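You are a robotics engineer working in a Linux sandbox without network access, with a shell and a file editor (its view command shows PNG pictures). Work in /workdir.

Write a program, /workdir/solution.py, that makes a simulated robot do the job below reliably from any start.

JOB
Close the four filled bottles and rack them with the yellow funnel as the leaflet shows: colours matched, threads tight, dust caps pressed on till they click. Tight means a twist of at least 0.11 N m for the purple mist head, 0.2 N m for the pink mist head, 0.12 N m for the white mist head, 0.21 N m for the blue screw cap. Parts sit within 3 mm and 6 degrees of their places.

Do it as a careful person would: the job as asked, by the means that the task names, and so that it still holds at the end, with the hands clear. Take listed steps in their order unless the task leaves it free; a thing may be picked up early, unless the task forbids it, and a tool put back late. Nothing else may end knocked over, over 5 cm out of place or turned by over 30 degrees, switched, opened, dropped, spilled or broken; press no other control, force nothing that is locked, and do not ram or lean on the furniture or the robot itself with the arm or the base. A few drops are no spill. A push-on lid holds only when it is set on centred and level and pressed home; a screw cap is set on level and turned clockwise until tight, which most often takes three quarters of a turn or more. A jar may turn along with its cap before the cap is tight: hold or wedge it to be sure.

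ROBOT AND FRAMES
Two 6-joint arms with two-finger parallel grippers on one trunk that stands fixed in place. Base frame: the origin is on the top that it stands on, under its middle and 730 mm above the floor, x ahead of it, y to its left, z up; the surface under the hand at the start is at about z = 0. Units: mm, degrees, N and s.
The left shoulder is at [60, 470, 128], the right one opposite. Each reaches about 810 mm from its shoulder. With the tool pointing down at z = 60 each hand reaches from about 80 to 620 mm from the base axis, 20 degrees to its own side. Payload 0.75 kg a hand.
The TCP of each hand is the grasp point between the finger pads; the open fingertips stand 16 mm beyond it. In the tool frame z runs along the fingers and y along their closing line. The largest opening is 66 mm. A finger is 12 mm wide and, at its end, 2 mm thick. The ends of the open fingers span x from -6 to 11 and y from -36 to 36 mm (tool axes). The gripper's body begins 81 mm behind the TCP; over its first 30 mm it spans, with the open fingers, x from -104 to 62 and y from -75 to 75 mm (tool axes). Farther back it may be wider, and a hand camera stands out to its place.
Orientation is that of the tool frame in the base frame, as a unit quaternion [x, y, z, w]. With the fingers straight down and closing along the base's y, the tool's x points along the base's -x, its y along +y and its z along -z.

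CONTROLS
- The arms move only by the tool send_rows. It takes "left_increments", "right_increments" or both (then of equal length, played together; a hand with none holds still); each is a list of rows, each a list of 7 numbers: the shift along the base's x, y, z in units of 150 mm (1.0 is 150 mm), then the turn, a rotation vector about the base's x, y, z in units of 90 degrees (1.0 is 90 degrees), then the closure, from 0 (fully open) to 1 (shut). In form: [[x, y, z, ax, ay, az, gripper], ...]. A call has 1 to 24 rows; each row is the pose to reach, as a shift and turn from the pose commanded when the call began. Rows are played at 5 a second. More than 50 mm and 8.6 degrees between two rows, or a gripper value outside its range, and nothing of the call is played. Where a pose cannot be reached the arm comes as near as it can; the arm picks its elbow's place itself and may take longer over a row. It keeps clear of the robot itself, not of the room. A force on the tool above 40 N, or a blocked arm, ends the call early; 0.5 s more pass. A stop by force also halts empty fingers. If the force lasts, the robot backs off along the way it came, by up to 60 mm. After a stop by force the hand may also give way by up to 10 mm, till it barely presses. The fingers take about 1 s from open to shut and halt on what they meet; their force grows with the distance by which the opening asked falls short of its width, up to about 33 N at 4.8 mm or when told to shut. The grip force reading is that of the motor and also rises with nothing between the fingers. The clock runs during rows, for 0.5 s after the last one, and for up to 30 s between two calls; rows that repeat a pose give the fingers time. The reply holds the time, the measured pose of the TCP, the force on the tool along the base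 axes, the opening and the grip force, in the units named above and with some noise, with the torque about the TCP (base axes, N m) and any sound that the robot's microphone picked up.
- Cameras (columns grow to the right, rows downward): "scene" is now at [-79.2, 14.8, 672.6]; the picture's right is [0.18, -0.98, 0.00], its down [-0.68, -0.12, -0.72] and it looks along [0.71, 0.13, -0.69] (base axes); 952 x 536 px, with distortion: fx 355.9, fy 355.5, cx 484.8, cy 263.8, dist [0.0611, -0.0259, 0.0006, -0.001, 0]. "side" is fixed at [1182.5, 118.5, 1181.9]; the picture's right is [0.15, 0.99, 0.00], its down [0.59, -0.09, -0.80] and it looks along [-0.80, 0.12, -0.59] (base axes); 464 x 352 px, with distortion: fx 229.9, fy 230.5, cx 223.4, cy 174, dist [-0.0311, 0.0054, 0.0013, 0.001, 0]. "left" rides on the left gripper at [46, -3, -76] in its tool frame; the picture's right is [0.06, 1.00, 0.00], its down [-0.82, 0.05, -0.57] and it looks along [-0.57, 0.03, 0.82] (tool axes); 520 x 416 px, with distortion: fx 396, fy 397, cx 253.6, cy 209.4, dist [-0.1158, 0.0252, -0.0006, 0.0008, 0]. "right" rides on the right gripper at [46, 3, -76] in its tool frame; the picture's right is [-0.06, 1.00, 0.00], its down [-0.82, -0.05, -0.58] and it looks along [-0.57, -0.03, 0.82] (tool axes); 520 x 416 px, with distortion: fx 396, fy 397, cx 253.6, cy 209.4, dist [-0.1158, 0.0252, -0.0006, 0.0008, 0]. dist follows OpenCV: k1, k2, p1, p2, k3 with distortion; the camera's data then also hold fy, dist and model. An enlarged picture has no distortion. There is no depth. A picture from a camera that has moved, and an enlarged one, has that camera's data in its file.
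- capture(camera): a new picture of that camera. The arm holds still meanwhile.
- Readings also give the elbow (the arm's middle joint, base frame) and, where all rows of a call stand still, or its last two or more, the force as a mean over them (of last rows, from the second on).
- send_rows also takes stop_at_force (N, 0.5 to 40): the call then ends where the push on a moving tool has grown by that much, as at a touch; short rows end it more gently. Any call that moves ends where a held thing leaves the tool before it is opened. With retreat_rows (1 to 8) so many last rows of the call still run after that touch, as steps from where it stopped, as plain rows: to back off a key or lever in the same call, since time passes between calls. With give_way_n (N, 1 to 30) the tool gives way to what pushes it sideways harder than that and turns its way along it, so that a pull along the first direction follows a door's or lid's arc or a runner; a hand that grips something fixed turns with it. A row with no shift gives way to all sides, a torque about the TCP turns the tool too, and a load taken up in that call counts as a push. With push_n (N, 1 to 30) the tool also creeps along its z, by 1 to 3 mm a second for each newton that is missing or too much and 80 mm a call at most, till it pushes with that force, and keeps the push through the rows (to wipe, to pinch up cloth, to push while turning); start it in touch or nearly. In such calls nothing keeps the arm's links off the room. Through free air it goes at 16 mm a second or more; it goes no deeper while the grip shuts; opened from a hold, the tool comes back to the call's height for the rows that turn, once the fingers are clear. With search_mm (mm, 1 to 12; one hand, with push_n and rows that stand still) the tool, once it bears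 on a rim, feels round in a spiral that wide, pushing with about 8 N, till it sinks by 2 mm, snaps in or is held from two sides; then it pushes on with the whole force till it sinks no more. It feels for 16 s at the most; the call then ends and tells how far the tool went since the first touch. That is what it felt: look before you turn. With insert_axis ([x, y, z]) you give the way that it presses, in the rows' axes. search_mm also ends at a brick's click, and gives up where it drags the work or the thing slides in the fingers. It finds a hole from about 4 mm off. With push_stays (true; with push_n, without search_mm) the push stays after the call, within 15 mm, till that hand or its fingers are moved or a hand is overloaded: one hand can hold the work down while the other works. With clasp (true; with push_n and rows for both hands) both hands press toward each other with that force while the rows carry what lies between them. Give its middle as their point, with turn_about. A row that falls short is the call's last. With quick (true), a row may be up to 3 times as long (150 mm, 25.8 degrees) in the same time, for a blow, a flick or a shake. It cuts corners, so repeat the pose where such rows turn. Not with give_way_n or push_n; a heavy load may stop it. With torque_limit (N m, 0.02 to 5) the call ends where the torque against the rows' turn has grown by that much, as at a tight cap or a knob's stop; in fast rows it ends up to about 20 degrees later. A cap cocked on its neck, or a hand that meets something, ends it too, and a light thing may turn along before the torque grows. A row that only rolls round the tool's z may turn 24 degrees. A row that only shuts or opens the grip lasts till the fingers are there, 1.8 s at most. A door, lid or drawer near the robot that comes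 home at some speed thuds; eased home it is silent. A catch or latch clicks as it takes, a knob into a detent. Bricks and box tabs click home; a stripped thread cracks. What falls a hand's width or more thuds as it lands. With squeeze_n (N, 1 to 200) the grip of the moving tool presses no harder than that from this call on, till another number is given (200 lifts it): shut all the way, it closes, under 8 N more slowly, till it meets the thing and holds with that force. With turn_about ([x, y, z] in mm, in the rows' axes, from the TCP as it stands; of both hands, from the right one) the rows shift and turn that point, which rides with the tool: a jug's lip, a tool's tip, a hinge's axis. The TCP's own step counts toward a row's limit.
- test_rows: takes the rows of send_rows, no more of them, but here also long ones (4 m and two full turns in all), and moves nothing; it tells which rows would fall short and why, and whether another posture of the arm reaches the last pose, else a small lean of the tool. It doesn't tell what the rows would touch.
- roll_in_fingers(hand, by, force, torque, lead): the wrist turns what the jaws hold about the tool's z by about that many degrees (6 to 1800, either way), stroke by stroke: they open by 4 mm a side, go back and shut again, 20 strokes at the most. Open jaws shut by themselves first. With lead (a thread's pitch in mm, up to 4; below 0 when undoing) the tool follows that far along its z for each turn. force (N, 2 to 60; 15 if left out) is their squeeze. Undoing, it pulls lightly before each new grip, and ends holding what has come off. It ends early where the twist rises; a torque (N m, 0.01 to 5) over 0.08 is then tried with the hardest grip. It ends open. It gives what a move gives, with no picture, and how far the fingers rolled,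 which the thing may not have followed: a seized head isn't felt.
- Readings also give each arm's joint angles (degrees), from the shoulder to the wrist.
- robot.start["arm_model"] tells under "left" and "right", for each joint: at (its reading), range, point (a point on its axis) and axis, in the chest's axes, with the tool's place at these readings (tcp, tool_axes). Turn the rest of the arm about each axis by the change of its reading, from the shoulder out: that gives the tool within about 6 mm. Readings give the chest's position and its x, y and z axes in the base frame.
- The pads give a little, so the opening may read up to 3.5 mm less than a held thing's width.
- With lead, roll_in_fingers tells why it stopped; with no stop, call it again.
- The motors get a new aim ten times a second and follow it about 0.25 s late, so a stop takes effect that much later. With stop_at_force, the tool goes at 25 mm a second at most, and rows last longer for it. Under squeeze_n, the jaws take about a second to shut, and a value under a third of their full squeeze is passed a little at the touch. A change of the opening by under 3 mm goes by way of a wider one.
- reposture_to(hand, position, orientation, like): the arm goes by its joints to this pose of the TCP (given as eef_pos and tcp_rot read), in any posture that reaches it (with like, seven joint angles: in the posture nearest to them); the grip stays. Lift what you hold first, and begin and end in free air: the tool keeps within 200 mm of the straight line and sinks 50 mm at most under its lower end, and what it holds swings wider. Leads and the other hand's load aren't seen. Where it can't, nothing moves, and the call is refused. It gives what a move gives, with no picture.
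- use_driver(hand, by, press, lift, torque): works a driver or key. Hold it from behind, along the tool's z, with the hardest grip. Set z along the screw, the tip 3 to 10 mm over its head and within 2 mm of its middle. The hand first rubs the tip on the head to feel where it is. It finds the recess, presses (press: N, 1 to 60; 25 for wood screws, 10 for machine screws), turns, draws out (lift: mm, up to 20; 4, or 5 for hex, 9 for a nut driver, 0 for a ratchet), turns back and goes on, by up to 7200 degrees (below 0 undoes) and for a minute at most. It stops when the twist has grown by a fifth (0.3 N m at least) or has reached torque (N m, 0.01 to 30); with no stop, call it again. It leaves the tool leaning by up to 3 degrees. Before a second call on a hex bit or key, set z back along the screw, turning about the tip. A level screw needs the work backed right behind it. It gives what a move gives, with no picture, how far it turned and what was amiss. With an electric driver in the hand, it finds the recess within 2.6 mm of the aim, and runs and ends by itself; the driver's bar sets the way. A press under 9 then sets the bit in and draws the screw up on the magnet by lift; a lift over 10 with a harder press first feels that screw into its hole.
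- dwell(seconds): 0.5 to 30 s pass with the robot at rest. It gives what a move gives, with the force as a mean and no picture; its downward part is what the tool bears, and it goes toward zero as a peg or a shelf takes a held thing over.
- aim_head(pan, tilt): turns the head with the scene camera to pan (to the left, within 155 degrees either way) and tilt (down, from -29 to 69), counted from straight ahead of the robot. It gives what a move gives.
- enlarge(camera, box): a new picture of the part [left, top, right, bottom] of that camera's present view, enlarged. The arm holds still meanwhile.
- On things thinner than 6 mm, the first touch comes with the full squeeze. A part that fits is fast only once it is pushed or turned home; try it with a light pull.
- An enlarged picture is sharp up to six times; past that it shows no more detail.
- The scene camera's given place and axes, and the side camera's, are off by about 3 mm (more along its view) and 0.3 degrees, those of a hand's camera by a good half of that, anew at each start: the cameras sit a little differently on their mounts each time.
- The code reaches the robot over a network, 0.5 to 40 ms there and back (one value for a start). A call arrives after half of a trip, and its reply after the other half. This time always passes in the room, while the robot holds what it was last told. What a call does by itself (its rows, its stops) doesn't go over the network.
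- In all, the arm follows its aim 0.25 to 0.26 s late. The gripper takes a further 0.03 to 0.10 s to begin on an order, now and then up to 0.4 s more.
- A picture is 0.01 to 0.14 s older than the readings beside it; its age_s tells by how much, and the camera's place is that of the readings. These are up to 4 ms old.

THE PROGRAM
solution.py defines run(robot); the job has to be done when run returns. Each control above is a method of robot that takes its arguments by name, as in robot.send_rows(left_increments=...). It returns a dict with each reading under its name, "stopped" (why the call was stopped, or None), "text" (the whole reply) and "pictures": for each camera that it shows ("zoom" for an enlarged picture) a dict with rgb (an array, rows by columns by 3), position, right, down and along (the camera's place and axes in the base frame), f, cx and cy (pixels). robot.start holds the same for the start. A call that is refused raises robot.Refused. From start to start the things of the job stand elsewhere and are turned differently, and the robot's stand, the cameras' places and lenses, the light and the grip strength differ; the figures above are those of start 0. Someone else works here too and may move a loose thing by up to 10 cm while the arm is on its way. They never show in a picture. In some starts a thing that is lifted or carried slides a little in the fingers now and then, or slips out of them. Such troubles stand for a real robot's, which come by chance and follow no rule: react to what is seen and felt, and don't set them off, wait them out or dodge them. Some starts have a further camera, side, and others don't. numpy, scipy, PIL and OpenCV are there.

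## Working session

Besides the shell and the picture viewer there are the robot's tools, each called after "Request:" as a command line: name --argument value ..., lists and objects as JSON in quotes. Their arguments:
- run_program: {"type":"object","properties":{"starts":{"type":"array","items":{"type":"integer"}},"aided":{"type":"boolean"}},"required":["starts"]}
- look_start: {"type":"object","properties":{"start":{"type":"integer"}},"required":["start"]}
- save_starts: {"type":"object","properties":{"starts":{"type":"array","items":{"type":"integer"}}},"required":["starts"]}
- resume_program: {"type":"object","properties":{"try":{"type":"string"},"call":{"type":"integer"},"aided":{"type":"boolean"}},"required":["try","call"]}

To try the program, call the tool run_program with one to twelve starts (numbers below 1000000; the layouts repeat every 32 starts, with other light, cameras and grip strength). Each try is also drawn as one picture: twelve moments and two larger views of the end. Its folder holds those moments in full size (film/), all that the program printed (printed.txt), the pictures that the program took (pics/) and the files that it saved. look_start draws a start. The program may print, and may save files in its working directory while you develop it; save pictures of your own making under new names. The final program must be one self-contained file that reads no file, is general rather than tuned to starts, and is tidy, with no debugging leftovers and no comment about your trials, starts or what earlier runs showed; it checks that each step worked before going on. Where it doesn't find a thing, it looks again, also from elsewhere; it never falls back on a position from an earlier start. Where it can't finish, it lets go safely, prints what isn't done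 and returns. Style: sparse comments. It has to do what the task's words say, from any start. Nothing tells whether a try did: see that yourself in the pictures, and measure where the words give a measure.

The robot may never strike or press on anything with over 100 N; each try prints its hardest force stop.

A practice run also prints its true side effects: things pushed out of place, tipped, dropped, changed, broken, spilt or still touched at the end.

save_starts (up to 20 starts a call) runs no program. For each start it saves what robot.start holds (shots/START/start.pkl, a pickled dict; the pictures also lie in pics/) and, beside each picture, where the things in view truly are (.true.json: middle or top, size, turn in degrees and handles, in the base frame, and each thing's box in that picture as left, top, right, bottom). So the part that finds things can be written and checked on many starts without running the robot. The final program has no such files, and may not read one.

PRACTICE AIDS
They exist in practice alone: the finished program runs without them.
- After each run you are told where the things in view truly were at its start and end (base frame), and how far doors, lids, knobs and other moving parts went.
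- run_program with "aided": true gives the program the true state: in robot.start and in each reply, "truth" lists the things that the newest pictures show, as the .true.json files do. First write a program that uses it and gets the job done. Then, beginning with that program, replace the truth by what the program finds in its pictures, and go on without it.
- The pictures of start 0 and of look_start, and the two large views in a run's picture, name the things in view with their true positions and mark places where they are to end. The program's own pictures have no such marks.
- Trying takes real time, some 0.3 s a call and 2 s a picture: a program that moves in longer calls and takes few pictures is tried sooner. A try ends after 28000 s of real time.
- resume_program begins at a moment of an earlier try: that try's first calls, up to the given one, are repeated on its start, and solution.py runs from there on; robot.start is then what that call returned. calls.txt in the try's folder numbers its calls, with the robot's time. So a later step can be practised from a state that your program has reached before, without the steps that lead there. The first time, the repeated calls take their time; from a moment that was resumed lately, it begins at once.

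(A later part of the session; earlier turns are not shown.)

Request:
run_program --starts '[0,1,4,14]' --aided true

```text
start 0: the program ran to its end; ended at 255 s after 99 calls; force stops 0; side effects: none; picture: runs/022_start0/film.png
truly, at the start (base frame, mm): yellow funnel middle [339.0, -322.0, 30.0], turned -82.0 degrees; purple-banded bottle middle [496.0, 78.0, 46.0], turned -45.0 degrees; pink-banded bottle middle [502.0, -121.0, 46.0], turned -4.0 degrees; white-banded bottle middle [331.0, 82.0, 55.0], turned -112.0 degrees; refill bottle middle [242.0, 213.0, 70.0], turned -116.0 degrees; purple mist head middle [405.0, -145.0, 74.0], turned -90.0 degrees; purple dust cap middle [475.0, 10.0, 11.0], turned -102.0 degrees; pink mist head middle [405.0, -200.0, 74.0], turned -90.0 degrees; pink dust cap middle [478.0, -177.0, 11.0], turned 31.0 degrees; white mist head middle [405.0, -90.0, 74.0], turned -90.0 degrees; white dust cap middle [359.0, -77.0, 19.0], turned 100.0 degrees; blue screw cap middle [388.0, 14.0, 16.0], turned -16.0 degrees; purple spray button middle [339.0, -423.0, 107.0], slid to -0.0 (shut 0.0, open 5.0); flip lid of the solution bottle middle [444.0, -439.0, 163.0], turned to -0.0 degrees (shut 0.0, open 150.0); teal cap middle [444.0, -439.0, 153.0], turned 160.0 degrees; purple spray head middle [339.0, -423.0, 75.0], turned -30.0 degrees
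truly, at the end (base frame, mm): yellow funnel middle [339.0, -322.0, 30.0], turned -82.0 degrees; purple-banded bottle middle [218.0, -45.0, 64.0], turned -79.0 degrees; pink-banded bottle middle [502.0, -121.0, 46.0], turned -4.0 degrees; white-banded bottle middle [331.0, 82.0, 55.0], turned -112.0 degrees; refill bottle middle [242.0, 213.0, 70.0], turned -116.0 degrees; purple mist head middle [405.0, -145.0, 74.0], turned -90.0 degrees; purple dust cap middle [475.0, 10.0, 11.0], turned -102.0 degrees; pink mist head middle [405.0, -200.0, 74.0], turned -90.0 degrees; white mist head middle [405.0, -90.0, 74.0], turned -90.0 degrees; white dust cap middle [359.0, -77.0, 19.0], turned 100.0 degrees; blue screw cap middle [388.0, 14.0, 16.0], turned -16.0 degrees; pink spray button middle [282.0, -432.0, 107.0], slid to -0.0 (shut 0.0, open 5.0); purple spray button middle [339.0, -423.0, 107.0], slid to -0.0 (shut 0.0, open 5.0); flip lid of the solution bottle middle [444.0, -439.0, 163.0], turned to -0.0 degrees (shut 0.0, open 150.0); white spray button middle [212.0, -405.0, 109.0], slid to -0.0 (shut 0.0, open 5.0); pink spray head middle [282.0, -432.0, 75.0], turned -140.0 degrees
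truly, parts that move: purple spray button slides from 0 (shut) to 5 (open) mm: -0 at the start, -0 to -0 on the way, -0 at the end; flip lid of the solution bottle turns from 0 (shut) to 150 (open) degrees: -0 at the start, -0 to -0 on the way, -0 at the end; blue spray button slides from 0 (shut) to 5 (open) mm: -0 at the start, -0 to -0 on the way, -0 at the end; pink spray button slides from 0 (shut) to 5 (open) mm: -0 at the start, -0 to -0 on the way, -0 at the end; green spray button slides from 0 (shut) to 5 (open) mm: -0 at the start, -0 to -0 on the way, -0 at the end; white spray button slides from 0 (shut) to 5 (open) mm: -0 at the start, -0 to -0 on the way, -0 at the end
the left hand was stopped: stopped in row 6 (left hand): the held thing left the tool; the commanded pose is now the measured one; trying again
the purple-banded bottle is not where it was; trying again

start 1: the program ran to its end; ended at 391 s after 224 calls; force stops 0; side effects: spilled 23 ml or g; something was spilt; picture: runs/022_start1/film.png
truly, at the start (base frame, mm): yellow funnel middle [457.0, -219.0, 30.0], turned 88.0 degrees; purple-banded bottle middle [391.0, 21.0, 54.0], turned 167.0 degrees; pink-banded bottle middle [161.0, 68.0, 46.0], turned 48.0 degrees; white-banded bottle middle [225.0, 180.0, 47.0], turned -30.0 degrees; refill bottle middle [475.0, -109.0, 70.0], turned 78.0 degrees; purple mist head middle [405.0, -195.0, 74.0], turned -90.0 degrees; purple dust cap middle [274.0, -108.0, 10.0], turned -42.0 degrees; pink mist head middle [405.0, -250.0, 74.0], turned -90.0 degrees; pink dust cap middle [348.0, -172.0, 19.0], turned 91.0 degrees; white mist head middle [405.0, -140.0, 74.0], turned -90.0 degrees; white dust cap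 middle [308.0, 1.0, 19.0], turned 22.0 degrees; blue screw cap middle [351.0, -116.0, 16.0], turned 91.0 degrees; folded duster middle [449.0, 185.0, 11.0]; sprayer board middle [365.0, -140.0, 47.0], turned -90.0 degrees; bottle rack middle [210.0, -140.0, 16.0], turned -90.0 degrees; green spray button middle [330.0, 370.0, 109.0], slid to -0.0 (shut 0.0, open 5.0)
truly, at the end (base frame, mm): yellow funnel middle [214.0, -281.0, 40.0], turned 178.0 degrees; purple-banded bottle middle [213.0, -90.0, 54.0], turned -133.0 degrees; pink-banded bottle middle [215.0, -152.0, 54.0], turned 39.0 degrees; white-banded bottle middle [214.0, -219.0, 55.0], turned -104.0 degrees; refill bottle middle [214.0, -14.0, 78.0], turned 108.0 degrees; purple mist head middle [405.0, -195.0, 74.0], turned -90.0 degrees; purple dust cap middle [274.0, -108.0, 10.0], turned -42.0 degrees; pink mist head middle [405.0, -250.0, 74.0], turned -90.0 degrees; pink dust cap middle [348.0, -172.0, 19.0], turned 91.0 degrees; white mist head middle [405.0, -140.0, 74.0], turned -90.0 degrees; white dust cap middle [308.0, 1.0, 19.0], turned 22.0 degrees; blue screw cap middle [351.0, -116.0, 16.0], turned 91.0 degrees; sprayer board middle [365.0, -140.0, 47.0], turned -90.0 degrees; bottle rack middle [210.0, -140.0, 16.0], turned -90.0 degrees; green spray button middle [330.0, 370.0, 109.0], slid to -0.0 (shut 0.0, open 5.0); refill leaflet middle [667.0, -161.0, 133.0], turned -89.0 degrees
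truly, parts that move: green spray button slides from 0 (shut) to 5 (open) mm: -0 at the start, -0 to -0 on the way, -0 at the end; blue spray button slides from 0 (shut) to 5 (open) mm: -0 at the start, -0 to -0 on the way, -0 at the end; pink spray button slides from 0 (shut) to 5 (open) mm: -0 at the start, -0 to -0 on the way, -0 at the end; purple spray button slides from 0 (shut) to 5 (open) mm: -0 at the start, -0 to -0 on the way, -0 at the end; flip lid of the solution bottle turns from 0 (shut) to 150 (open) degrees: -0 at the start, -0 to -0 on the way, -0 at the end; white spray button slides from 0 (shut) to 5 (open) mm: -0 at the start, -0 to -0 on the way, -0 at the end; dip tube of the green head turns from -32 (shut) to 32 (open) degrees: -0.1 at the start, -0.1 to -0.1 on the way, -0.1 at the end; dip tube of the blue head turns from -32 (shut) to 32 (open) degrees: -0.1 at the start, -0.1 to -0.1 on the way, -0.1 at the end
the right hand was stopped: stopped in row 7 (right hand): the held thing left the tool; the commanded pose is now the measured one; trying again
the white-banded bottle is not where it was; trying again
the white-banded bottle did not stay in place; trying again

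start 4: the program ran to its end; ended at 328 s after 162 calls; force stops 0; side effects: none; picture: runs/022_start4/film.png
truly, at the start (base frame, mm): yellow funnel middle [476.0, -172.0, 30.0], turned -98.0 degrees; purple-banded bottle middle [479.0, -98.0, 46.0], turned -175.0 degrees; pink-banded bottle middle [260.0, -29.0, 46.0], turned -16.0 degrees; white-banded bottle middle [169.0, 163.0, 47.0], turned 74.0 degrees; refill bottle middle [437.0, 54.0, 78.0], turned -56.0 degrees; purple mist head middle [405.0, -195.0, 74.0], turned -90.0 degrees; purple dust cap middle [298.0, -322.0, 19.0], turned -17.0 degrees; pink mist head middle [405.0, -250.0, 74.0], turned -90.0 degrees; pink dust cap middle [436.0, -8.0, 19.0], turned 163.0 degrees; white mist head middle [405.0, -140.0, 74.0], turned -90.0 degrees; white dust cap middle [333.0, -356.0, 19.0], turned -91.0 degrees; blue screw cap middle [383.0, -44.0, 16.0], turned 80.0 degrees; purple spray button middle [339.0, -473.0, 107.0], slid to -0.0 (shut 0.0, open 5.0); white spray button middle [212.0, -455.0, 109.0], slid to -0.0 (shut 0.0, open 5.0); pink spray button middle [282.0, -482.0, 107.0], slid to -0.0 (shut 0.0, open 5.0); purple spray head middle [339.0, -473.0, 75.0], turned -30.0 degrees
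truly, at the end (base frame, mm): yellow funnel middle [476.0, -172.0, 30.0], turned -98.0 degrees; purple-banded bottle middle [214.0, -91.0, 54.0], turned -144.0 degrees; pink-banded bottle middle [214.0, -152.0, 54.0], turned -114.0 degrees; white-banded bottle middle [213.0, -218.0, 55.0], turned 124.0 degrees; refill bottle middle [437.0, 54.0, 78.0], turned -56.0 degrees; purple mist head middle [405.0, -195.0, 74.0], turned -90.0 degrees; purple dust cap middle [298.0, -322.0, 19.0], turned -17.0 degrees; pink mist head middle [405.0, -250.0, 74.0], turned -90.0 degrees; pink dust cap middle [436.0, -8.0, 19.0], turned 163.0 degrees; white mist head middle [405.0, -140.0, 74.0], turned -90.0 degrees; white dust cap middle [333.0, -356.0, 19.0], turned -91.0 degrees; blue screw cap middle [383.0, -44.0, 16.0], turned 80.0 degrees; folded duster middle [449.0, 185.0, 11.0]; pink spray button middle [282.0, -482.0, 107.0], slid to -0.0 (shut 0.0, open 5.0); white spray button middle [212.0, -455.0, 109.0], slid to -0.0 (shut 0.0, open 5.0); purple spray button middle [339.0, -473.0, 107.0], slid to -0.0 (shut 0.0, open 5.0)
truly, parts that move: purple spray button slides from 0 (shut) to 5 (open) mm: -0 at the start, -0 to -0 on the way, -0 at the end; white spray button slides from 0 (shut) to 5 (open) mm: -0 at the start, -0 to -0 on the way, -0 at the end; pink spray button slides from 0 (shut) to 5 (open) mm: -0 at the start, -0 to -0 on the way, -0 at the end; flip lid of the solution bottle turns from 0 (shut) to 150 (open) degrees: -0 at the start, -0 to -0 on the way, -0 at the end; green spray button slides from 0 (shut) to 5 (open) mm: -0 at the start, -0 to -0 on the way, -0 at the end; blue spray button slides from 0 (shut) to 5 (open) mm: -0 at the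 start, -0 to -0 on the way, -0 at the end; dip tube of the green head turns from -32 (shut) to 32 (open) degrees: -0.1 at the start, -0.1 to -0.1 on the way, -0.1 at the end; dip tube of the white head turns from -32 (shut) to 32 (open) degrees: -0.1 at the start, -0.1 to -0.1 on the way, -0.1 at the end
the purple-banded bottle is not where it was; trying again
the purple-banded bottle is not where it was; trying again
the refill bottle is not where it was; trying again
the refill bottle is not where it was; trying again
the refill bottle is not where it was; trying again
the refill bottle is not where it was; trying again

start 14: the program ran to its end; ended at 452 s after 226 calls; force stops 0; side effects: none; picture: runs/022_start14/film.png
truly, at the start (base frame, mm): yellow funnel middle [418.0, -353.0, 30.0], turned -76.0 degrees; purple-banded bottle middle [488.0, 37.0, 46.0], turned -59.0 degrees; pink-banded bottle middle [416.0, 20.0, 54.0], turned -8.0 degrees; white-banded bottle middle [382.0, -38.0, 55.0], turned 41.0 degrees; refill bottle middle [330.0, -169.0, 78.0], turned -38.0 degrees; purple mist head middle [405.0, -145.0, 74.0], turned -90.0 degrees; purple dust cap middle [362.0, -237.0, 19.0], turned 116.0 degrees; pink mist head middle [405.0, -200.0, 74.0], turned -90.0 degrees; white mist head middle [405.0, -90.0, 74.0], turned -90.0 degrees; white dust cap middle [280.0, 150.0, 10.0], turned 38.0 degrees; blue screw cap middle [271.0, -27.0, 13.0], turned -97.0 degrees; green spray button middle [330.0, 420.0, 109.0], slid to -0.0 (shut 0.0, open 5.0); flip lid of the solution bottle middle [444.0, -439.0, 163.0], turned to -0.0 degrees (shut 0.0, open 150.0); purple spray button middle [339.0, -423.0, 107.0], slid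 to -0.0 (shut 0.0, open 5.0); pink spray button middle [282.0, -432.0, 107.0], slid to -0.0 (shut 0.0, open 5.0); green spray head middle [330.0, 420.0, 77.0], turned -120.0 degrees
truly, at the end (base frame, mm): yellow funnel middle [418.0, -353.0, 30.0], turned -76.0 degrees; purple-banded bottle middle [214.0, -40.0, 54.0], turned -100.0 degrees; pink-banded bottle middle [215.0, -102.0, 54.0], turned -19.0 degrees; white-banded bottle middle [382.0, -38.0, 55.0], turned 41.0 degrees; refill bottle middle [330.0, -169.0, 78.0], turned -38.0 degrees; purple mist head middle [405.0, -145.0, 74.0], turned -90.0 degrees; purple dust cap middle [362.0, -237.0, 19.0], turned 116.0 degrees; pink mist head middle [405.0, -200.0, 74.0], turned -90.0 degrees; white mist head middle [405.0, -90.0, 74.0], turned -90.0 degrees; white dust cap middle [320.0, 69.0, 19.0], turned -110.0 degrees; blue screw cap middle [318.0, -32.0, 16.0], turned -138.0 degrees; pink spray button middle [282.0, -432.0, 107.0], slid to -0.0 (shut 0.0, open 5.0); green spray button middle [330.0, 420.0, 109.0], slid to -0.0 (shut 0.0, open 5.0); flip lid of the solution bottle middle [444.0, -439.0, 163.0], turned to -0.0 degrees (shut 0.0, open 150.0); purple spray button middle [339.0, -423.0, 107.0], slid to -0.0 (shut 0.0, open 5.0); teal cap middle [444.0, -439.0, 153.0], turned 160.0 degrees
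truly, parts that move: green spray button slides from 0 (shut) to 5 (open) mm: -0 at the start, -0 to -0 on the way, -0 at the end; flip lid of the solution bottle turns from 0 (shut) to 150 (open) degrees: -0 at the start, -0 to -0 on the way, -0 at the end; purple spray button slides from 0 (shut) to 5 (open) mm: -0 at the start, -0 to -0 on the way, -0 at the end; pink spray button slides from 0 (shut) to 5 (open) mm: -0 at the start, -0 to -0 on the way, -0 at the end; white spray button slides from 0 (shut) to 5 (open) mm: -0 at the start, -0 to -0 on the way, -0 at the end; blue spray button slides from 0 (shut) to 5 (open) mm: -0 at the start, -0 to -0 on the way, -0 at the end
the pink-banded bottle did not stay in place; trying again
```

```bash
cd /workdir; for s in 0 1; do echo == $s; cut -c1-420 runs/022_start$s/out.txt; done
```

```text
== 0
6|8 fixtures [211.67 -89.35 0.00] [366.44 -89.17 0.00] [559.39 -99.33 0.08]
23|43 survey w102 refB 0.43 e[-1 -0 1] t0/0 | purB 0.73 e[-0 1 0] t0/0 | pinB 0.45 e[0 0 1] t0/0 | whiB 0.64 e[-1 0 0] t0/0 | yelF 0.56 e[1 0 0] t0/0 | bluC 0.84 e[-0 0 -1] t0/0 | purH 0.80 e[-0 0 1] t0/0 | pinH 0.64 e[0 1 1] t0/0 | whiH 0.29 e[-0 1 1] t0/0 | purC 0.66 e[-0 1 -0] t0/0 | pinC 0.68 e[0 0 0] t1/0 | whiC 0.49 e[-0 0 -0] t0/0 | greS 0.44  | purS 0.68  | pinS 0.71  | whiS 0.64  | greS 0.45  | bluS 0.67 
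23|43 PICK purple-banded bottle [498 79 0] [0.0 0.0 1.0] left tilt -10 low 50.0 cost 15 w104
26|66   v12 weak landmark fit 12 0.85
26|66   fit v12 0.44*0.83 moved [0.8 1.0 -0.1] e[1 2 0] t0/0
32|76   shut gap 31.1 F[1 -1 0]
34|78   v13 weak landmark fit 10 1.00
34|78   grip v13 0.46*0.41 gap 15.9 dfoot [1.5 -0.6 15.0] dmid [2.3 -0.6 14.9] daxis 1.5 e[-2 6 13] t1/4
38|82   grip v15 0.40*0.53 gap 15.7 dfoot [-0.5 0.3 0.8] dmid [-0.3 0.3 0.7] daxis 0.4 e[-0 4 13] t0/3
45|93   lower from [0.1 0.0 27.0] to [0.3 -1.2 14.2] F [-1 3 11]
47|96   grip v16 0.35*0.44 gap 13.6 dfoot [-3.0 -0.1 0.3] dmid [-2.7 -0.1 0.3] daxis 0.5 e[-0 3 14] t0/9
53|105   lower from [0.0 -0.1 27.1] to [0.7 -2.4 17.7] F [1 0 15]
54|107   !! stopped in row 6 (left hand): the held thing left the tool; the commanded pose is now the measured one | stopped in row 6 (left hand): the held thing left the tool; the commanded pose is now the measured one
54|107 RECOVER   File "solution.py", line 852, in glide <run_path>.Trouble: the left hand was stopped: stopped in row 6 (left hand): the held thing left the tool; the commanded pose is now the measured one 
56|110 PICK purple-banded bottle [215 -40 41] [0.0 0.0 1.0] left tilt -10 low 50.0 cost 13 w232
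59|115   fit v18 0.39*0.32 moved [1.8 0.0 0.0] e[-3 5 23] t0/10
59|115 RECOVER   File "solution.py", line 1475, in pick <run_path>.Lost: the purple-banded bottle is not where it was 
60|117  find purple-banded bottle merit 0.73 v18
99|255 GAVE UP the purple-banded bottle was not found
Traceback (most recent call last):
  File "solution.py", line 1804, in persist
    return action(part)
  File "solution.py", line 1703, in install
    self.pick(part, plan)
    ~~~~~~~~~^^^^^^^^^^^^
  File "solution.py", line 1893, in pick
    s.tag='pick '+P.name; s.say('PICK',P.name,r1(P.p,0),r1(P.axis),pl.arm.name,'tilt %.0f low %.1f cost %.0f'%(np.degrees(pl.tilt),pl.hold.low,pl.cost),'w%.0f'%(time.time()-s.T0)); super().pick(P,pl)
                                                                                                                                                                                     ~~~~~~~~~~~~^^^^^^
  File "solution.py", line 1475, in pick
    raise Lost("the %s is not where it was" % part.name)
<run_path>.Lost: the purple-banded bottle is not where it was

During handling of the above exception, another exception occurred:

Traceback (most recent call last):
  File "solution.py", line 1939, in trace
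    try: B.work(); B.say('FINISHED w%.0f'%(time.time()-B.T0))
         ~~~~~~^^
  File "solution.py", line 1820, in work
    self.persist(self.install, self.parts[name])
    ~~~~~~~~~~~~^^^^^^^^^^^^^^^^^^^^^^^^^^^^^^^^
  File "solution.py", line 1933, in persist
    try: return super().persist(action,P)
                ~~~~~~~~~~~~~~~^^^^^^^^^^
  File "solution.py", line 1810, in persist
    self.find(part)
    ~~~~~~~~~^^^^^^
  File "solution.py", line 1886, in find
    s.tag='find '+P.name; s.say(' find',P.name,'merit %.2f'%P.merit,'v%d'%s.nv); super().find(P,views); s.say(' found',P.name,'%.2f'%P.merit,s.err(P),'v%d'%s.nv)
                                                                                 ~~~~~~~~~~~~^^^^^^^^^
  File "solution.py", line 1363, in find
    raise Trouble("the %s was not found" % part.name)
<run_path>.Trouble: the purple-banded bottle was not found
== 1
6|8 fixtures [210.04 -137.83 0.00] [364.67 -137.75 0.00] [574.42 -159.96 0.02]
23|42 survey w93 refB 0.56 e[-0 0 0] t0/0 | purB 0.65 e[-1 0 1] t0/0 | pinB 0.64 e[-0 0 1] t0/0 | whiB 0.71 e[-1 0 1] t0/0 | yelF 0.56 e[0 0 -0] t0/0 | bluC 0.84 e[-0 0 -1] t0/0 | purH 0.75 e[-0 0 0] t0/0 | pinH 0.74 e[0 0 0] t0/0 | whiH 0.30 e[-0 0 0] t0/0 | purC 0.71 e[0 0 -0] t90/90 | pinC 0.79 e[-0 0 -0] t0/0 | whiC 0.55 e[-1 0 -0] t0/0 | greS 0.41  | purS 0.65  | pinS 0.73  | whiS 0.65  | greS 0.53  | bluS 0.71 
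28|66  ends purple dust cap v12 [-0.7 -0.7 0.0] -> [-0.7 -0.7 0.0] [nan nan]
28|66 PICK purple-banded bottle [390 23 9] [0.0 0.0 1.0] right tilt -20 low 50.0 cost 17 w133
32|78   fit v14 0.67*0.78 moved [-0.1 0.6 0.0] e[-1 1 1] t0/0
37|86   shut gap 30.3 F[0 1 1]
39|88   v15 weak landmark fit 27 0.46
39|88   grip v15 0.85*0.75 gap 30.3 dfoot [0.1 -0.2 0.6] dmid [-0.4 -0.1 0.8] daxis 0.9 e[-1 2 0] t1/0
43|91   grip v17 0.79*0.85 gap 30.3 dfoot [0.6 0.1 0.0] dmid [0.4 0.1 0.1] daxis 0.4 e[-0 0 1] t0/1
47|98   lower from [0.3 -0.2 27.2] to [-0.6 0.3 1.0] F [-0 1 0]
51|101   fit v19 0.35*0.85 moved [-1.3 0.6 0.2] e[-0 1 0] t0/0
58|114  ends purple dust cap v21 [-0.7 -0.7 0.0] -> [-0.7 -0.7 0.0] [nan nan]
58|114 PICK pink-banded bottle [161 70 1] [0.0 0.0 1.0] right tilt 0 low 50.0 cost 15 w223
62|124   v23 weak landmark fit 0 1.00
62|124   fit v23 0.63*0.87 moved [-0.3 0.4 0.1] e[-1 1 1] t0/0
68|132   shut gap 30.8 F[-3 -9 0]
70|134   v24 weak landmark fit 0 1.00
70|134   grip v24 0.70*0.85 gap 30.8 dfoot [1.0 -0.2 -0.4] dmid [0.8 -0.1 -0.4] daxis 0.4 e[-1 1 1] t1/0
74|143   v26 weak landmark fit 66 0.11
74|143   grip v26 0.67*0.78 gap 30.8 dfoot [0.0 -0.1 0.0] dmid [0.0 0.0 0.0] daxis 0.1 e[-0 1 0] t0/0
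78|149   lower from [0.2 0.0 27.7] to [0.5 0.3 0.2] F [0 1 1]
82|152   fit v28 0.39*0.71 moved [0.8 0.7 0.0] e[-0 1 0] t0/0
85|158  ends purple dust cap v29 [-0.7 -0.7 0.0] -> [-0.7 -0.7 0.0] [nan nan]
85|158 PICK white-banded bottle [224 182 1] [0.0 0.0 1.0] right tilt -40 low 51.0 cost 23 w340
88|167   v31 weak landmark fit 0 1.00
88|167   fit v31 0.58*0.80 moved [-0.1 0.4 0.3] e[-1 0 1] t0/0
92|174   shut gap 37.4 F[-1 -0 1]
93|176   !! stopped in row 7 (right hand): the held thing left the tool; the commanded pose is now the measured one | stopped in row 7 (right hand): the held thing left the tool; the commanded pose is now the measured one
93|176 RECOVER   File "solution.py", line 852, in glide <run_path>.Trouble: the right hand was stopped: stopped in row 7 (right hand): the held thing left the tool; the commanded pose is now the measured one 
95|179 PICK white-banded bottle [224 186 35] [0.0 0.0 1.0] right tilt -40 low 51.0 cost 23 w387
98|183   v33 weak landmark fit 0 1.00
98|183   fit v33 0.28*0.23 moved [2.1 2.1 0.0] e[-13 -58 63] t1/90
98|183 RECOVER   File "solution.py", line 1475, in pick <run_path>.Lost: the white-banded bottle is not where it was 
99|185  find white-banded bottle merit 0.71 v33
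102|193   v34 weak landmark fit 21 1.00
102|193  found white-banded bottle 0.61 e[-0 -1 -0] t90/90 v34
102|193 ASIDE white-banded bottle to [344 42 8] [0.0 0.0 1.0]
102|193 PICK white-banded bottle [227 200 18] [0.2 1.0 0.0] left tilt -80 low 51.0 cost 35 w428
105|199   v36 weak landmark fit 0 1.00
105|199   fit v36 0.76*0.62 moved [-0.4 -1.2 0.6] e[-1 -2 0] t89/90
112|208   shut gap 36.8 F[1 -2 0]
114|210   v37 weak landmark fit 0 1.00
114|210   grip v37 0.43*0.40 gap 36.8 dfoot [-1.7 -2.9 10.8] dmid [-1.9 -2.7 12.2] daxis 2.7 e[1 -2 -14] t92/90
119|222   v39 weak landmark fit 0 0.00
119|222   grip v39 0.28*0.25 gap 36.8 dfoot [0.0 0.0 0.0] dmid [0.0 0.0 0.0] daxis 0.0 e[12 -3 -4] t0/2
122|226   lower from [-0.1 0.0 4.6] to [-0.1 0.1 0.0] F [1 -3 -1]
125|229   v40 weak landmark fit 11 0.00
125|229   fit v40 0.12*0.39 moved [2.8 0.1 -0.3] e[13 -2 -0] t0/0
125|229 RECOVER   File "solution.py", line 1647, in confirm <run_path>.Lost: the white-banded bottle did not stay in place 
126|231  find white-banded bottle merit 0.61 v40
132|242  found white-banded bottle 0.61 e[-0 1 -0] t0/0 v43
132|242 PICK white-banded bottle [334 45 8] [0.0 0.0 1.0] right tilt -10 low 51.0 cost 17 w601
136|251   v45 weak landmark fit 24 1.00
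136|251   fit v45 0.61*0.83 moved [-0.4 0.3 0.1] e[-1 1 -0] t0/0
144|262   shut gap 36.3 F[-1 -3 1]
146|264   v46 weak landmark fit 21 1.00
146|264   grip v46 0.76*0.82 gap 36.3 dfoot [-0.3 0.3 -0.4] dmid [-0.4 0.3 -0.4] daxis 0.1 e[-1 1 0] t0/0
150|270   v48 weak landmark fit 97 0.13
150|270   grip v48 0.56*0.77 gap 36.3 dfoot [0.2 -0.2 -0.1] dmid [0.1 -0.2 -0.1] daxis 0.1 e[0 1 1] t0/0
156|278   lower from [0.0 -0.3 27.8] to [0.2 -0.1 0.5] F [2 3 2]
160|281   fit v50 0.20*0.80 moved [0.2 -0.2 0.0] e[0 1 0] t0/0
163|288  ends purple dust cap v51 [-0.7 -0.7 0.0] -> [-0.7 -0.7 0.0] [nan nan]
163|288 PICK refill bottle [475 -107 0] [0.0 0.0 1.0] right tilt -10 low 88.0 cost 14 w706
167|297   v53 weak landmark fit 21 0.71
167|297   fit v53 0.43*0.65 moved [0.5 -0.2 -0.1] e[0 -0 0] t0/0
172|305   shut gap 52.8 F[2 1 0]
174|308   v54 weak landmark fit 22 0.90
174|308   grip v54 0.43*0.60 gap 52.8 dfoot [-0.5 -0.5 0.7] dmid [-0.8 -0.3 0.8] daxis 0.4 e[0 1 -0] t0/0
178|312   v56 weak landmark fit 21 0.81
178|312   grip v56 0.41*0.66 gap 53.2 dfoot [0.7 0.3 -0.1] dmid [0.4 0.2 0.0] daxis 0.4 e[-0 0 0] t0/1
185|323   lower from [-1.5 1.6 27.5] to [-0.9 0.6 2.0] F [-0 -0 -1]
189|325   fit v58 0.20*0.64 moved [-0.1 0.9 0.2] e[-0 -0 0] t0/0
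194|336  ends purple dust cap v60 [-0.7 -0.7 0.0] -> [-0.7 -0.7 0.0] [nan nan]
194|336 PICK yellow funnel [457 -217 -0] [0.0 0.0 1.0] right tilt 10 low 48.0 cost 17 w791
198|345   v62 weak landmark fit 22 0.50
198|345   fit v62 0.84*0.74 moved [-0.1 0.5 -0.1] e[0 1 -0] t0/0
204|354   shut gap 50.7 F[7 4 -0]
206|356   grip v63 0.72*0.93 gap 50.7 dfoot [0.5 -0.1 1.5] dmid [-0.5 -0.1 1.4] daxis 1.2 e[0 0 -2] t1/0
211|369   grip v65 0.74*0.96 gap 50.7 dfoot [-1.1 0.1 0.8] dmid [0.4 0.1 1.1] daxis 1.7 e[1 1 -2] t2/2
216|376   lower from [-0.3 0.0 25.6] to [-0.3 -1.0 0.4] F [-1 0 -2]
220|379   fit v67 0.84*0.49 moved [0.2 -0.5 -0.1] e[1 0 -0] t0/0
223|385  ends purple dust cap v68 [-0.7 -0.7 0.0] -> [-0.7 -0.7 0.0] [nan nan]
223|385 PICK purple mist head [405 -193 22] [0.0 0.0 1.0] right tilt 0 low 74.5 cost 30 w893
Traceback (most recent call last):
  File "solution.py", line 1939, in trace
    try: B.work(); B.say('FINISHED w%.0f'%(time.time()-B.T0))
         ~~~~~~^^
  File "solution.py", line 1820, in work
    self.persist(self.install, self.parts[name])
    ~~~~~~~~~~~~^^^^^^^^^^^^^^^^^^^^^^^^^^^^^^^^
  File "solution.py", line 1933, in persist
    try: return super().persist(action,P)
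                ~~~~~~~~~~~~~~~^^^^^^^^^^
  File "solution.py", line 1804, in persist
    return action(part)
  File "solution.py", line 1703, in install
    self.pick(part, plan)
    ~~~~~~~~~^^^^^^^^^^^^
  File "solution.py", line 1893, in pick
    s.tag='pick '+P.name; s.say('PICK',P.name,r1(P.p,0),r1(P.axis),pl.arm.name,'tilt %.0f low %.1f cost %.0f'%(np.degrees(pl.tilt),pl.hold.low,pl.cost),'w%.0f'%(time.time()-s.T0)); super().pick(P,pl)
                                                                                                                                                                                     ~~~~~~~~~~~~^^^^^^
  File "solution.py", line 1471, in pick
    self.travel(arm, arm.joints_for(planned - R[:, 2] * BACK, R)[0])
    ~~~~~~~~~~~^^^^^^^^^^^^^^^^^^^^^^^^^^^^^^^^^^^^^^^^^^^^^^^^^^^^^
  File "solution.py", line 959, in travel
    stopped = self.follow(arm, joint_line(arm.q, way[k]), 220, rest and k == len(way) - 1)
  File "solution.py", line 831, in follow
    stopped = self.send(arm, rows, **options)
  File "solution.py", line 805, in send
    stopped = self.call("send_rows", **{arm.name + "_increments": rows.tolist()}, **options)["stopped"]
              ~~~~~~~~~^^^^^^^^^^^^^^^^^^^^^^^^^^^^^^^^^^^^^^^^^^^^^^^^^^^^^^^^^^^^^^^^^^^^^
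  File "solution.py", line 1856, in call
    if time.time()-s.T0>s.LIMIT: raise Abort('wall limit')
                                 ^^^^^^^^^^^^^^^^^^^^^^^^^
<run_path>.Abort: wall limit
```

```bash
cd /workdir && for s in 4 14; do echo == $s; cut -c1-420 runs/022_start$s/out.txt | grep -v '^  File\|^    '; done; ls runs/022_start0 runs/022_start0/v | head -30
```

```text
== 4
6|7 fixtures [214.22 -141.48 0.00] [368.86 -141.62 0.00] [558.77 -89.02 0.01]
21|40   v9 weak landmark fit 70 0.17
23|42 survey w109 refB 0.30 e[-0 -0 0] t0/0 | purB 0.68 e[-1 0 1] t0/0 | pinB 0.44 e[-1 0 1] t32/33 | whiB 0.30 e[-2 5 0] t0/0 | yelF 0.51 e[-1 -0 -0] t0/0 | bluC 0.76 e[-0 -0 -0] t0/0 | purH 0.76 e[-0 0 0] t0/0 | pinH 0.65 e[-0 0 1] t0/0 | whiH 0.28 e[-0 0 1] t0/0 | purC 0.67 e[0 0 -0] t0/0 | pinC 0.75 e[-1 0 -0] t0/0 | whiC 0.63 e[0 -0 -0] t0/0 | greS 0.39  | purS 0.67  | pinS 0.68  | whiS 0.65  | greS 0.45  | bluS
23|42 PICK purple-banded bottle [483 -99 1] [0.0 0.0 1.0] right tilt 10 low 50.0 cost 17 w110
28|78   fit v12 0.07*0.77 moved [-0.4 -0.1 0.0] e[-1 0 1] t0/0
28|78 RECOVER   File "solution.py", line 1475, in pick <run_path>.Lost: the purple-banded bottle is not where it was 
29|81  find purple-banded bottle merit 0.68 v12
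34|89  found purple-banded bottle 0.69 e[-1 0 1] t0/0 v15
34|89 PICK purple-banded bottle [483 -99 1] [0.0 0.0 1.0] right tilt 10 low 50.0 cost 17 w170
38|99   fit v17 0.06*0.75 moved [-0.2 0.0 0.0] e[-1 0 1] t0/0
38|99 RECOVER   File "solution.py", line 1475, in pick <run_path>.Lost: the purple-banded bottle is not where it was 
39|101  find purple-banded bottle merit 0.69 v17
44|110  found purple-banded bottle 0.69 e[-0 0 1] t0/0 v20
44|110 PICK purple-banded bottle [483 -99 1] [0.0 0.0 1.0] right tilt -10 low 50.0 cost 17 w210
48|117   v22 weak landmark fit 0 1.00
48|117   fit v22 0.55*0.83 moved [-0.4 0.2 0.0] e[-1 0 1] t0/0
52|124   shut gap 30.7 F[6 6 0]
54|126   v23 weak landmark fit 0 1.00
54|126   grip v23 0.69*0.87 gap 30.7 dfoot [0.2 0.5 1.0] dmid [-0.1 0.3 1.0] daxis 0.6 e[-0 1 -1] t1/1
59|132   grip v25 0.47*0.84 gap 30.7 dfoot [-0.4 0.2 0.4] dmid [-0.4 0.2 0.4] daxis 0.1 e[1 1 -0] t0/0
63|139   lower from [-0.5 0.1 27.6] to [-0.2 -0.2 0.8] F [-0 2 -1]
67|142   fit v27 0.14*0.82 moved [0.8 0.1 0.0] e[1 1 0] t0/0
67|142 PICK pink-banded bottle [287 -31 8] [-0.5 0.0 0.9] right tilt 0 low 50.0 cost 19 w298
71|149   fit v29 0.35*0.68 moved [0.4 0.0 -1.1] e[-1 0 -0] t33/33
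76|157   shut gap 30.4 F[0 2 0]
78|159   grip v30 0.64*0.69 gap 30.4 dfoot [-0.1 0.3 0.2] dmid [-0.2 0.3 0.2] daxis 0.3 e[0 1 1] t33/33
82|164   grip v32 0.50*0.73 gap 30.4 dfoot [-0.1 -0.1 0.8] dmid [0.0 -0.1 0.8] daxis 0.1 e[0 -1 -1] t0/1
89|174   lower from [-0.2 -0.8 27.4] to [-0.1 -0.2 -0.2] F [-3 -2 1]
93|177   fit v34 0.26*0.67 moved [0.3 -0.2 0.0] e[0 -0 -0] t0/0
93|177 PICK white-banded bottle [171 167 0] [0.0 0.0 1.0] right tilt -30 low 51.0 cost 21 w381
97|186   v36 weak landmark fit 0 1.00
97|186   fit v36 0.39*0.79 moved [1.3 -5.5 0.2] e[-1 -0 0] t0/0
103|195   shut gap 36.6 F[2 9 0]
105|196   v37 weak landmark fit 0 1.00
105|196   grip v37 0.74*0.82 gap 36.6 dfoot [0.1 -0.2 -1.1] dmid [0.0 -0.1 -1.0] daxis 0.3 e[-1 -1 1] t0/0
109|202   grip v39 0.56*0.78 gap 36.6 dfoot [0.6 -0.1 -0.2] dmid [0.5 0.0 -0.1] daxis 0.4 e[0 -0 -0] t0/0
112|207   lower from [-0.1 -0.6 27.5] to [-0.5 -0.5 1.2] F [-2 -3 0]
116|210   fit v41 0.32*0.74 moved [-0.8 0.5 0.2] e[0 1 0] t0/0
116|210 PICK refill bottle [441 52 8] [0.0 0.0 1.0] left tilt -10 low 88.0 cost 14 w462
121|221   v43 weak landmark fit 4 1.00
121|221   fit v43 0.11*0.27 moved [1.6 -1.3 0.0] e[1 -1 0] t0/0
121|221 RECOVER   File "solution.py", line 1475, in pick <run_path>.Lost: the refill bottle is not where it was 
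122|223  find refill bottle merit 0.30 v43
129|240  found refill bottle 0.30 e[-1 -0 1] t0/0 v47
129|240 PICK refill bottle [440 52 9] [0.0 0.0 1.0] left tilt -10 low 88.0 cost 14 w539
132|252   v49 weak landmark fit 3 1.00
132|252   fit v49 0.13*0.54 moved [-4.5 -2.5 0.0] e[-5 -3 1] t0/0
132|252 RECOVER   File "solution.py", line 1475, in pick <run_path>.Lost: the refill bottle is not where it was 
133|254  find refill bottle merit 0.30 v49
140|270  found refill bottle 0.31 e[-1 -0 1] t0/0 v53
140|270 PICK refill bottle [440 52 9] [0.0 0.0 1.0] left tilt -10 low 88.0 cost 14 w600
143|280   v55 weak landmark fit 2 1.00
143|280   fit v55 0.13*0.53 moved [-3.7 -2.7 0.0] e[-5 -3 1] t0/0
143|280 RECOVER   File "solution.py", line 1475, in pick <run_path>.Lost: the refill bottle is not where it was 
144|282  find refill bottle merit 0.31 v55
151|298  found refill bottle 0.28 e[-1 -0 1] t0/0 v59
151|298 PICK refill bottle [441 52 9] [0.0 0.0 1.0] left tilt -10 low 88.0 cost 14 w668
154|309   v61 weak landmark fit 4 1.00
154|309   fit v61 0.13*0.52 moved [-3.7 -2.0 0.0] e[-5 -2 1] t0/0
154|309 RECOVER   File "solution.py", line 1475, in pick <run_path>.Lost: the refill bottle is not where it was 
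155|312  find refill bottle merit 0.28 v61
162|328  found refill bottle 0.29 e[-1 -0 1] t0/0 v65
162|328 GAVE UP the refill bottle could not be put in place
Traceback (most recent call last):
<run_path>.Trouble: the refill bottle could not be put in place
== 14
6|5 fixtures [206.33 -85.03 0.00] [361.11 -84.76 0.00] [540.25 -171.27 0.02]
23|39 survey w88 refB 0.44 e[0 0 0] t0/0 | purB 0.46 e[-1 1 1] t0/0 | pinB 0.57 e[-0 0 1] t0/0 | whiB 0.59 e[-0 0 0] t0/0 | yelF 0.56 e[0 1 0] t0/0 | bluC 0.70 e[-0 0 -1] t90/90 | purH 0.73 e[-0 0 0] t0/0 | pinH 0.67 e[0 0 0] t0/0 | whiH 0.27 e[-0 0 1] t0/0 | purC 0.67 e[0 1 -0] t0/0 | pinC 0.54 e[-1 1 0] t2/0 | whiC 0.71 e[-0 -0 -1] t89/90 | greS 0.36  | purS 0.57  | pinS 0.64  | whiS 0.59  | greS 0.58  | bluS 0.68 
29|76   v12 weak landmark fit 114 0.22
29|76  ends blue screw cap v12 [1.0 -0.1 0.0] -> [1.0 -0.1 0.0] [nan nan]
29|76 ASIDE blue screw cap to [316 -32 21] [0.0 1.0 0.0]
29|76 PICK blue screw cap [260 -21 12] [1.0 -0.1 0.0] right tilt -90 low 1.5 cost 39 w138
33|84   fit v14 0.60*0.97 moved [-0.2 -0.2 0.3] e[-0 -0 -0] t89/90
39|93   shut gap 24.1 F[0 -0 -0]
41|95   grip v15 0.13*0.97 gap 24.1 dfoot [0.1 0.0 0.2] dmid [0.1 0.0 0.1] daxis 0.3 e[-0 0 -0] t89/90
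44|99   v17 weak landmark fit 17 1.00
44|99   grip v17 0.57*0.97 gap 24.1 dfoot [-0.2 0.0 0.2] dmid [-0.2 0.0 0.2] daxis 0.2 e[-1 -1 -0] t90/89
46|102   lower from [0.0 -0.5 3.3] to [0.2 -0.4 -0.2] F [0 -2 -1]
49|105   fit v18 0.77*0.92 moved [0.7 0.2 -0.3] e[-1 0 -0] t90/90
52|112   v19 weak landmark fit 138 0.20
55|119   v20 weak landmark fit 90 0.16
55|119  ends blue screw cap v20 [0.0 1.0 0.0] -> [0.0 1.0 0.0] [nan nan]
55|119 ASIDE blue screw cap to [316 -25 8] [0.0 0.0 1.0]
55|119 PICK blue screw cap [317 -32 20] [0.0 1.0 0.0] left tilt -50 low 3.5 cost 60 w215
61|132   v22 weak landmark fit 30 0.88
61|132   fit v22 0.76*0.96 moved [0.9 0.3 -0.4] e[0 1 -1] t91/90
67|141   shut gap 24.4 F[1 1 -1]
69|143   v23 weak landmark fit 22 0.82
69|143   grip v23 0.57*0.97 gap 24.4 dfoot [0.2 0.1 -0.1] dmid [0.1 0.1 0.0] daxis 1.1 e[0 0 0] t92/90
73|150   v25 weak landmark fit 24 0.08
73|150   grip v25 0.49*0.97 gap 24.4 dfoot [0.3 0.0 0.0] dmid [0.3 0.0 0.1] daxis 0.2 e[1 3 -4] t1/178
77|156   lower from [0.3 0.5 3.3] to [-0.4 1.5 -3.2] F [-2 1 -0]
80|159   v26 weak landmark fit 68 0.07
80|159   fit v26 0.76*0.47 moved [-0.5 6.4 -0.2] e[1 9 -1] t0/180
83|167  ends blue screw cap v27 [0.0 0.0 1.0] -> [0.0 0.0 1.0] [nan nan]
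88|179  ends white dust cap v29 [-0.6 0.8 0.0] -> [-0.6 0.8 0.0] [nan nan]
88|179 ASIDE white dust cap to [316 84 18] [0.0 1.0 0.0]
88|179 PICK white dust cap [283 146 9] [-0.6 0.8 0.0] left tilt 90 low 6.0 cost 35 w345
90|190   glance v30 blue screw cap moved [-1.9 -8.4 0.2] e[-1 0 -1] t0/180
91|190   v31 weak landmark fit 16 0.75
91|190   fit v31 0.79*0.82 moved [0.1 0.2 0.3] e[-0 -0 -0] t90/90
96|198   shut gap 18.6 F[1 -2 0]
98|200   v32 weak landmark fit 2 0.38
98|200   grip v32 0.49*1.00 gap 18.6 dfoot [0.5 0.0 -1.5] dmid [0.5 0.0 -1.0] daxis 2.3 e[-0 0 1] t92/90
101|203   v34 weak landmark fit 7 0.24
101|203   grip v34 0.44*1.00 gap 18.6 dfoot [0.0 -0.1 -0.1] dmid [0.0 -0.1 -0.1] daxis 0.2 e[-1 0 1] t90/88
106|209   lower from [0.5 -0.3 3.1] to [1.2 -0.9 1.5] F [-5 4 -2]
109|212   v35 weak landmark fit 26 0.15
109|212   fit v35 0.76*0.83 moved [-1.6 -1.5 0.1] e[-1 1 -0] t90/90
114|222  ends white dust cap v37 [0.0 1.0 0.0] -> [0.0 1.0 0.0] [nan nan]
114|222 ASIDE white dust cap to [316 75 8] [0.0 0.0 1.0]
114|222 PICK white dust cap [314 83 18] [0.0 1.0 0.0] left tilt -40 low 6.0 cost 60 w438
118|228   v39 weak landmark fit 24 0.81
118|228   fit v39 0.76*0.63 moved [2.2 -1.9 0.0] e[1 -1 -0] t91/90
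124|237   shut gap 18.1 F[2 -0 0]
126|239   grip v40 0.31*0.98 gap 18.1 dfoot [0.6 -0.4 -2.4] dmid [0.4 -0.4 -2.3] daxis 1.2 e[-0 1 1] t92/90
130|245   v42 weak landmark fit 15 0.27
130|245   grip v42 0.58*0.72 gap 18.1 dfoot [-0.5 0.2 0.8] dmid [0.1 0.2 0.4] daxis 3.7 e[-2 -1 -0] t3/2
133|250   lower from [1.2 0.3 3.6] to [-0.7 -1.4 0.2] F [-1 2 -1]
136|253   v43 weak landmark fit 29 0.56
136|253   fit v43 0.60*0.83 moved [-1.0 -1.3 0.0] e[-2 -0 0] t0/0
139|259  ends white dust cap v44 [0.0 0.0 1.0] -> [0.0 0.0 1.0] [nan nan]
139|259 PICK purple-banded bottle [484 43 1] [0.0 0.0 1.0] left tilt -20 low 50.0 cost 18 w529
143|267   v46 weak landmark fit 5 0.49
143|267   fit v46 0.57*0.77 moved [0.4 0.6 0.1] e[-0 2 1] t0/0
149|277   shut gap 30.8 F[-6 5 1]
151|279   v47 weak landmark fit 8 0.62
151|279   grip v47 0.68*0.80 gap 30.8 dfoot [1.3 0.3 0.5] dmid [0.7 0.2 0.7] daxis 1.2 e[-0 1 -1] t1/0
155|289   grip v49 0.51*0.72 gap 30.8 dfoot [0.2 -0.1 0.0] dmid [0.0 -0.1 0.1] daxis 0.4 e[-0 -0 -1] t0/1
160|297   lower from [0.2 0.3 27.2] to [-0.4 0.7 1.4] F [0 -1 -2]
164|300   fit v51 0.21*0.79 moved [-0.8 -0.5 0.1] e[0 -1 0] t0/0
164|300 PICK pink-banded bottle [412 25 9] [0.0 0.0 1.0] left tilt -20 low 50.0 cost 18 w629
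168|306   fit v53 0.59*0.68 moved [-0.2 0.3 0.0] e[-1 0 1] t0/0
174|315   shut gap 30.9 F[5 -4 2]
176|317   grip v54 0.65*0.69 gap 30.9 dfoot [1.2 -0.9 -0.1] dmid [0.5 -0.6 0.2] daxis 1.6 e[0 1 -0] t2/1
180|323   grip v56 0.55*0.66 gap 30.9 dfoot [0.3 -0.2 0.1] dmid [0.1 -0.1 0.2] daxis 0.4 e[0 -0 -0] t1/1
187|333   lower from [0.1 0.1 27.0] to [0.1 -0.6 0.3] F [3 -9 5]
191|337   glance v57 rack moved [0.3 -0.5 0.0]
192|337   fit v58 0.04*0.62 moved [-0.1 -0.1 0.0] e[-1 -1 0] t0/0
192|337 RECOVER   File "solution.py", line 1647, in confirm <run_path>.Lost: the pink-banded bottle did not stay in place 
193|339  find pink-banded bottle merit 0.57 v58
Traceback (most recent call last):
<run_path>.Lost: the pink-banded bottle did not stay in place

During handling of the above exception, another exception occurred:

Traceback (most recent call last):
<run_path>.Abort: wall limit
runs/022_start0:
calls.txt
film
film.png
log.pkl
out.txt
pics
printed.txt
solution.py
v

runs/022_start0/v:
001.pkl
002.pkl
003.pkl
004.pkl
005.pkl
006.pkl
007.pkl
008.pkl
009.pkl
010.pkl
011.pkl
012.pkl
013.pkl
014.pkl
015.pkl
016.pkl
017.pkl
018.pkl
```

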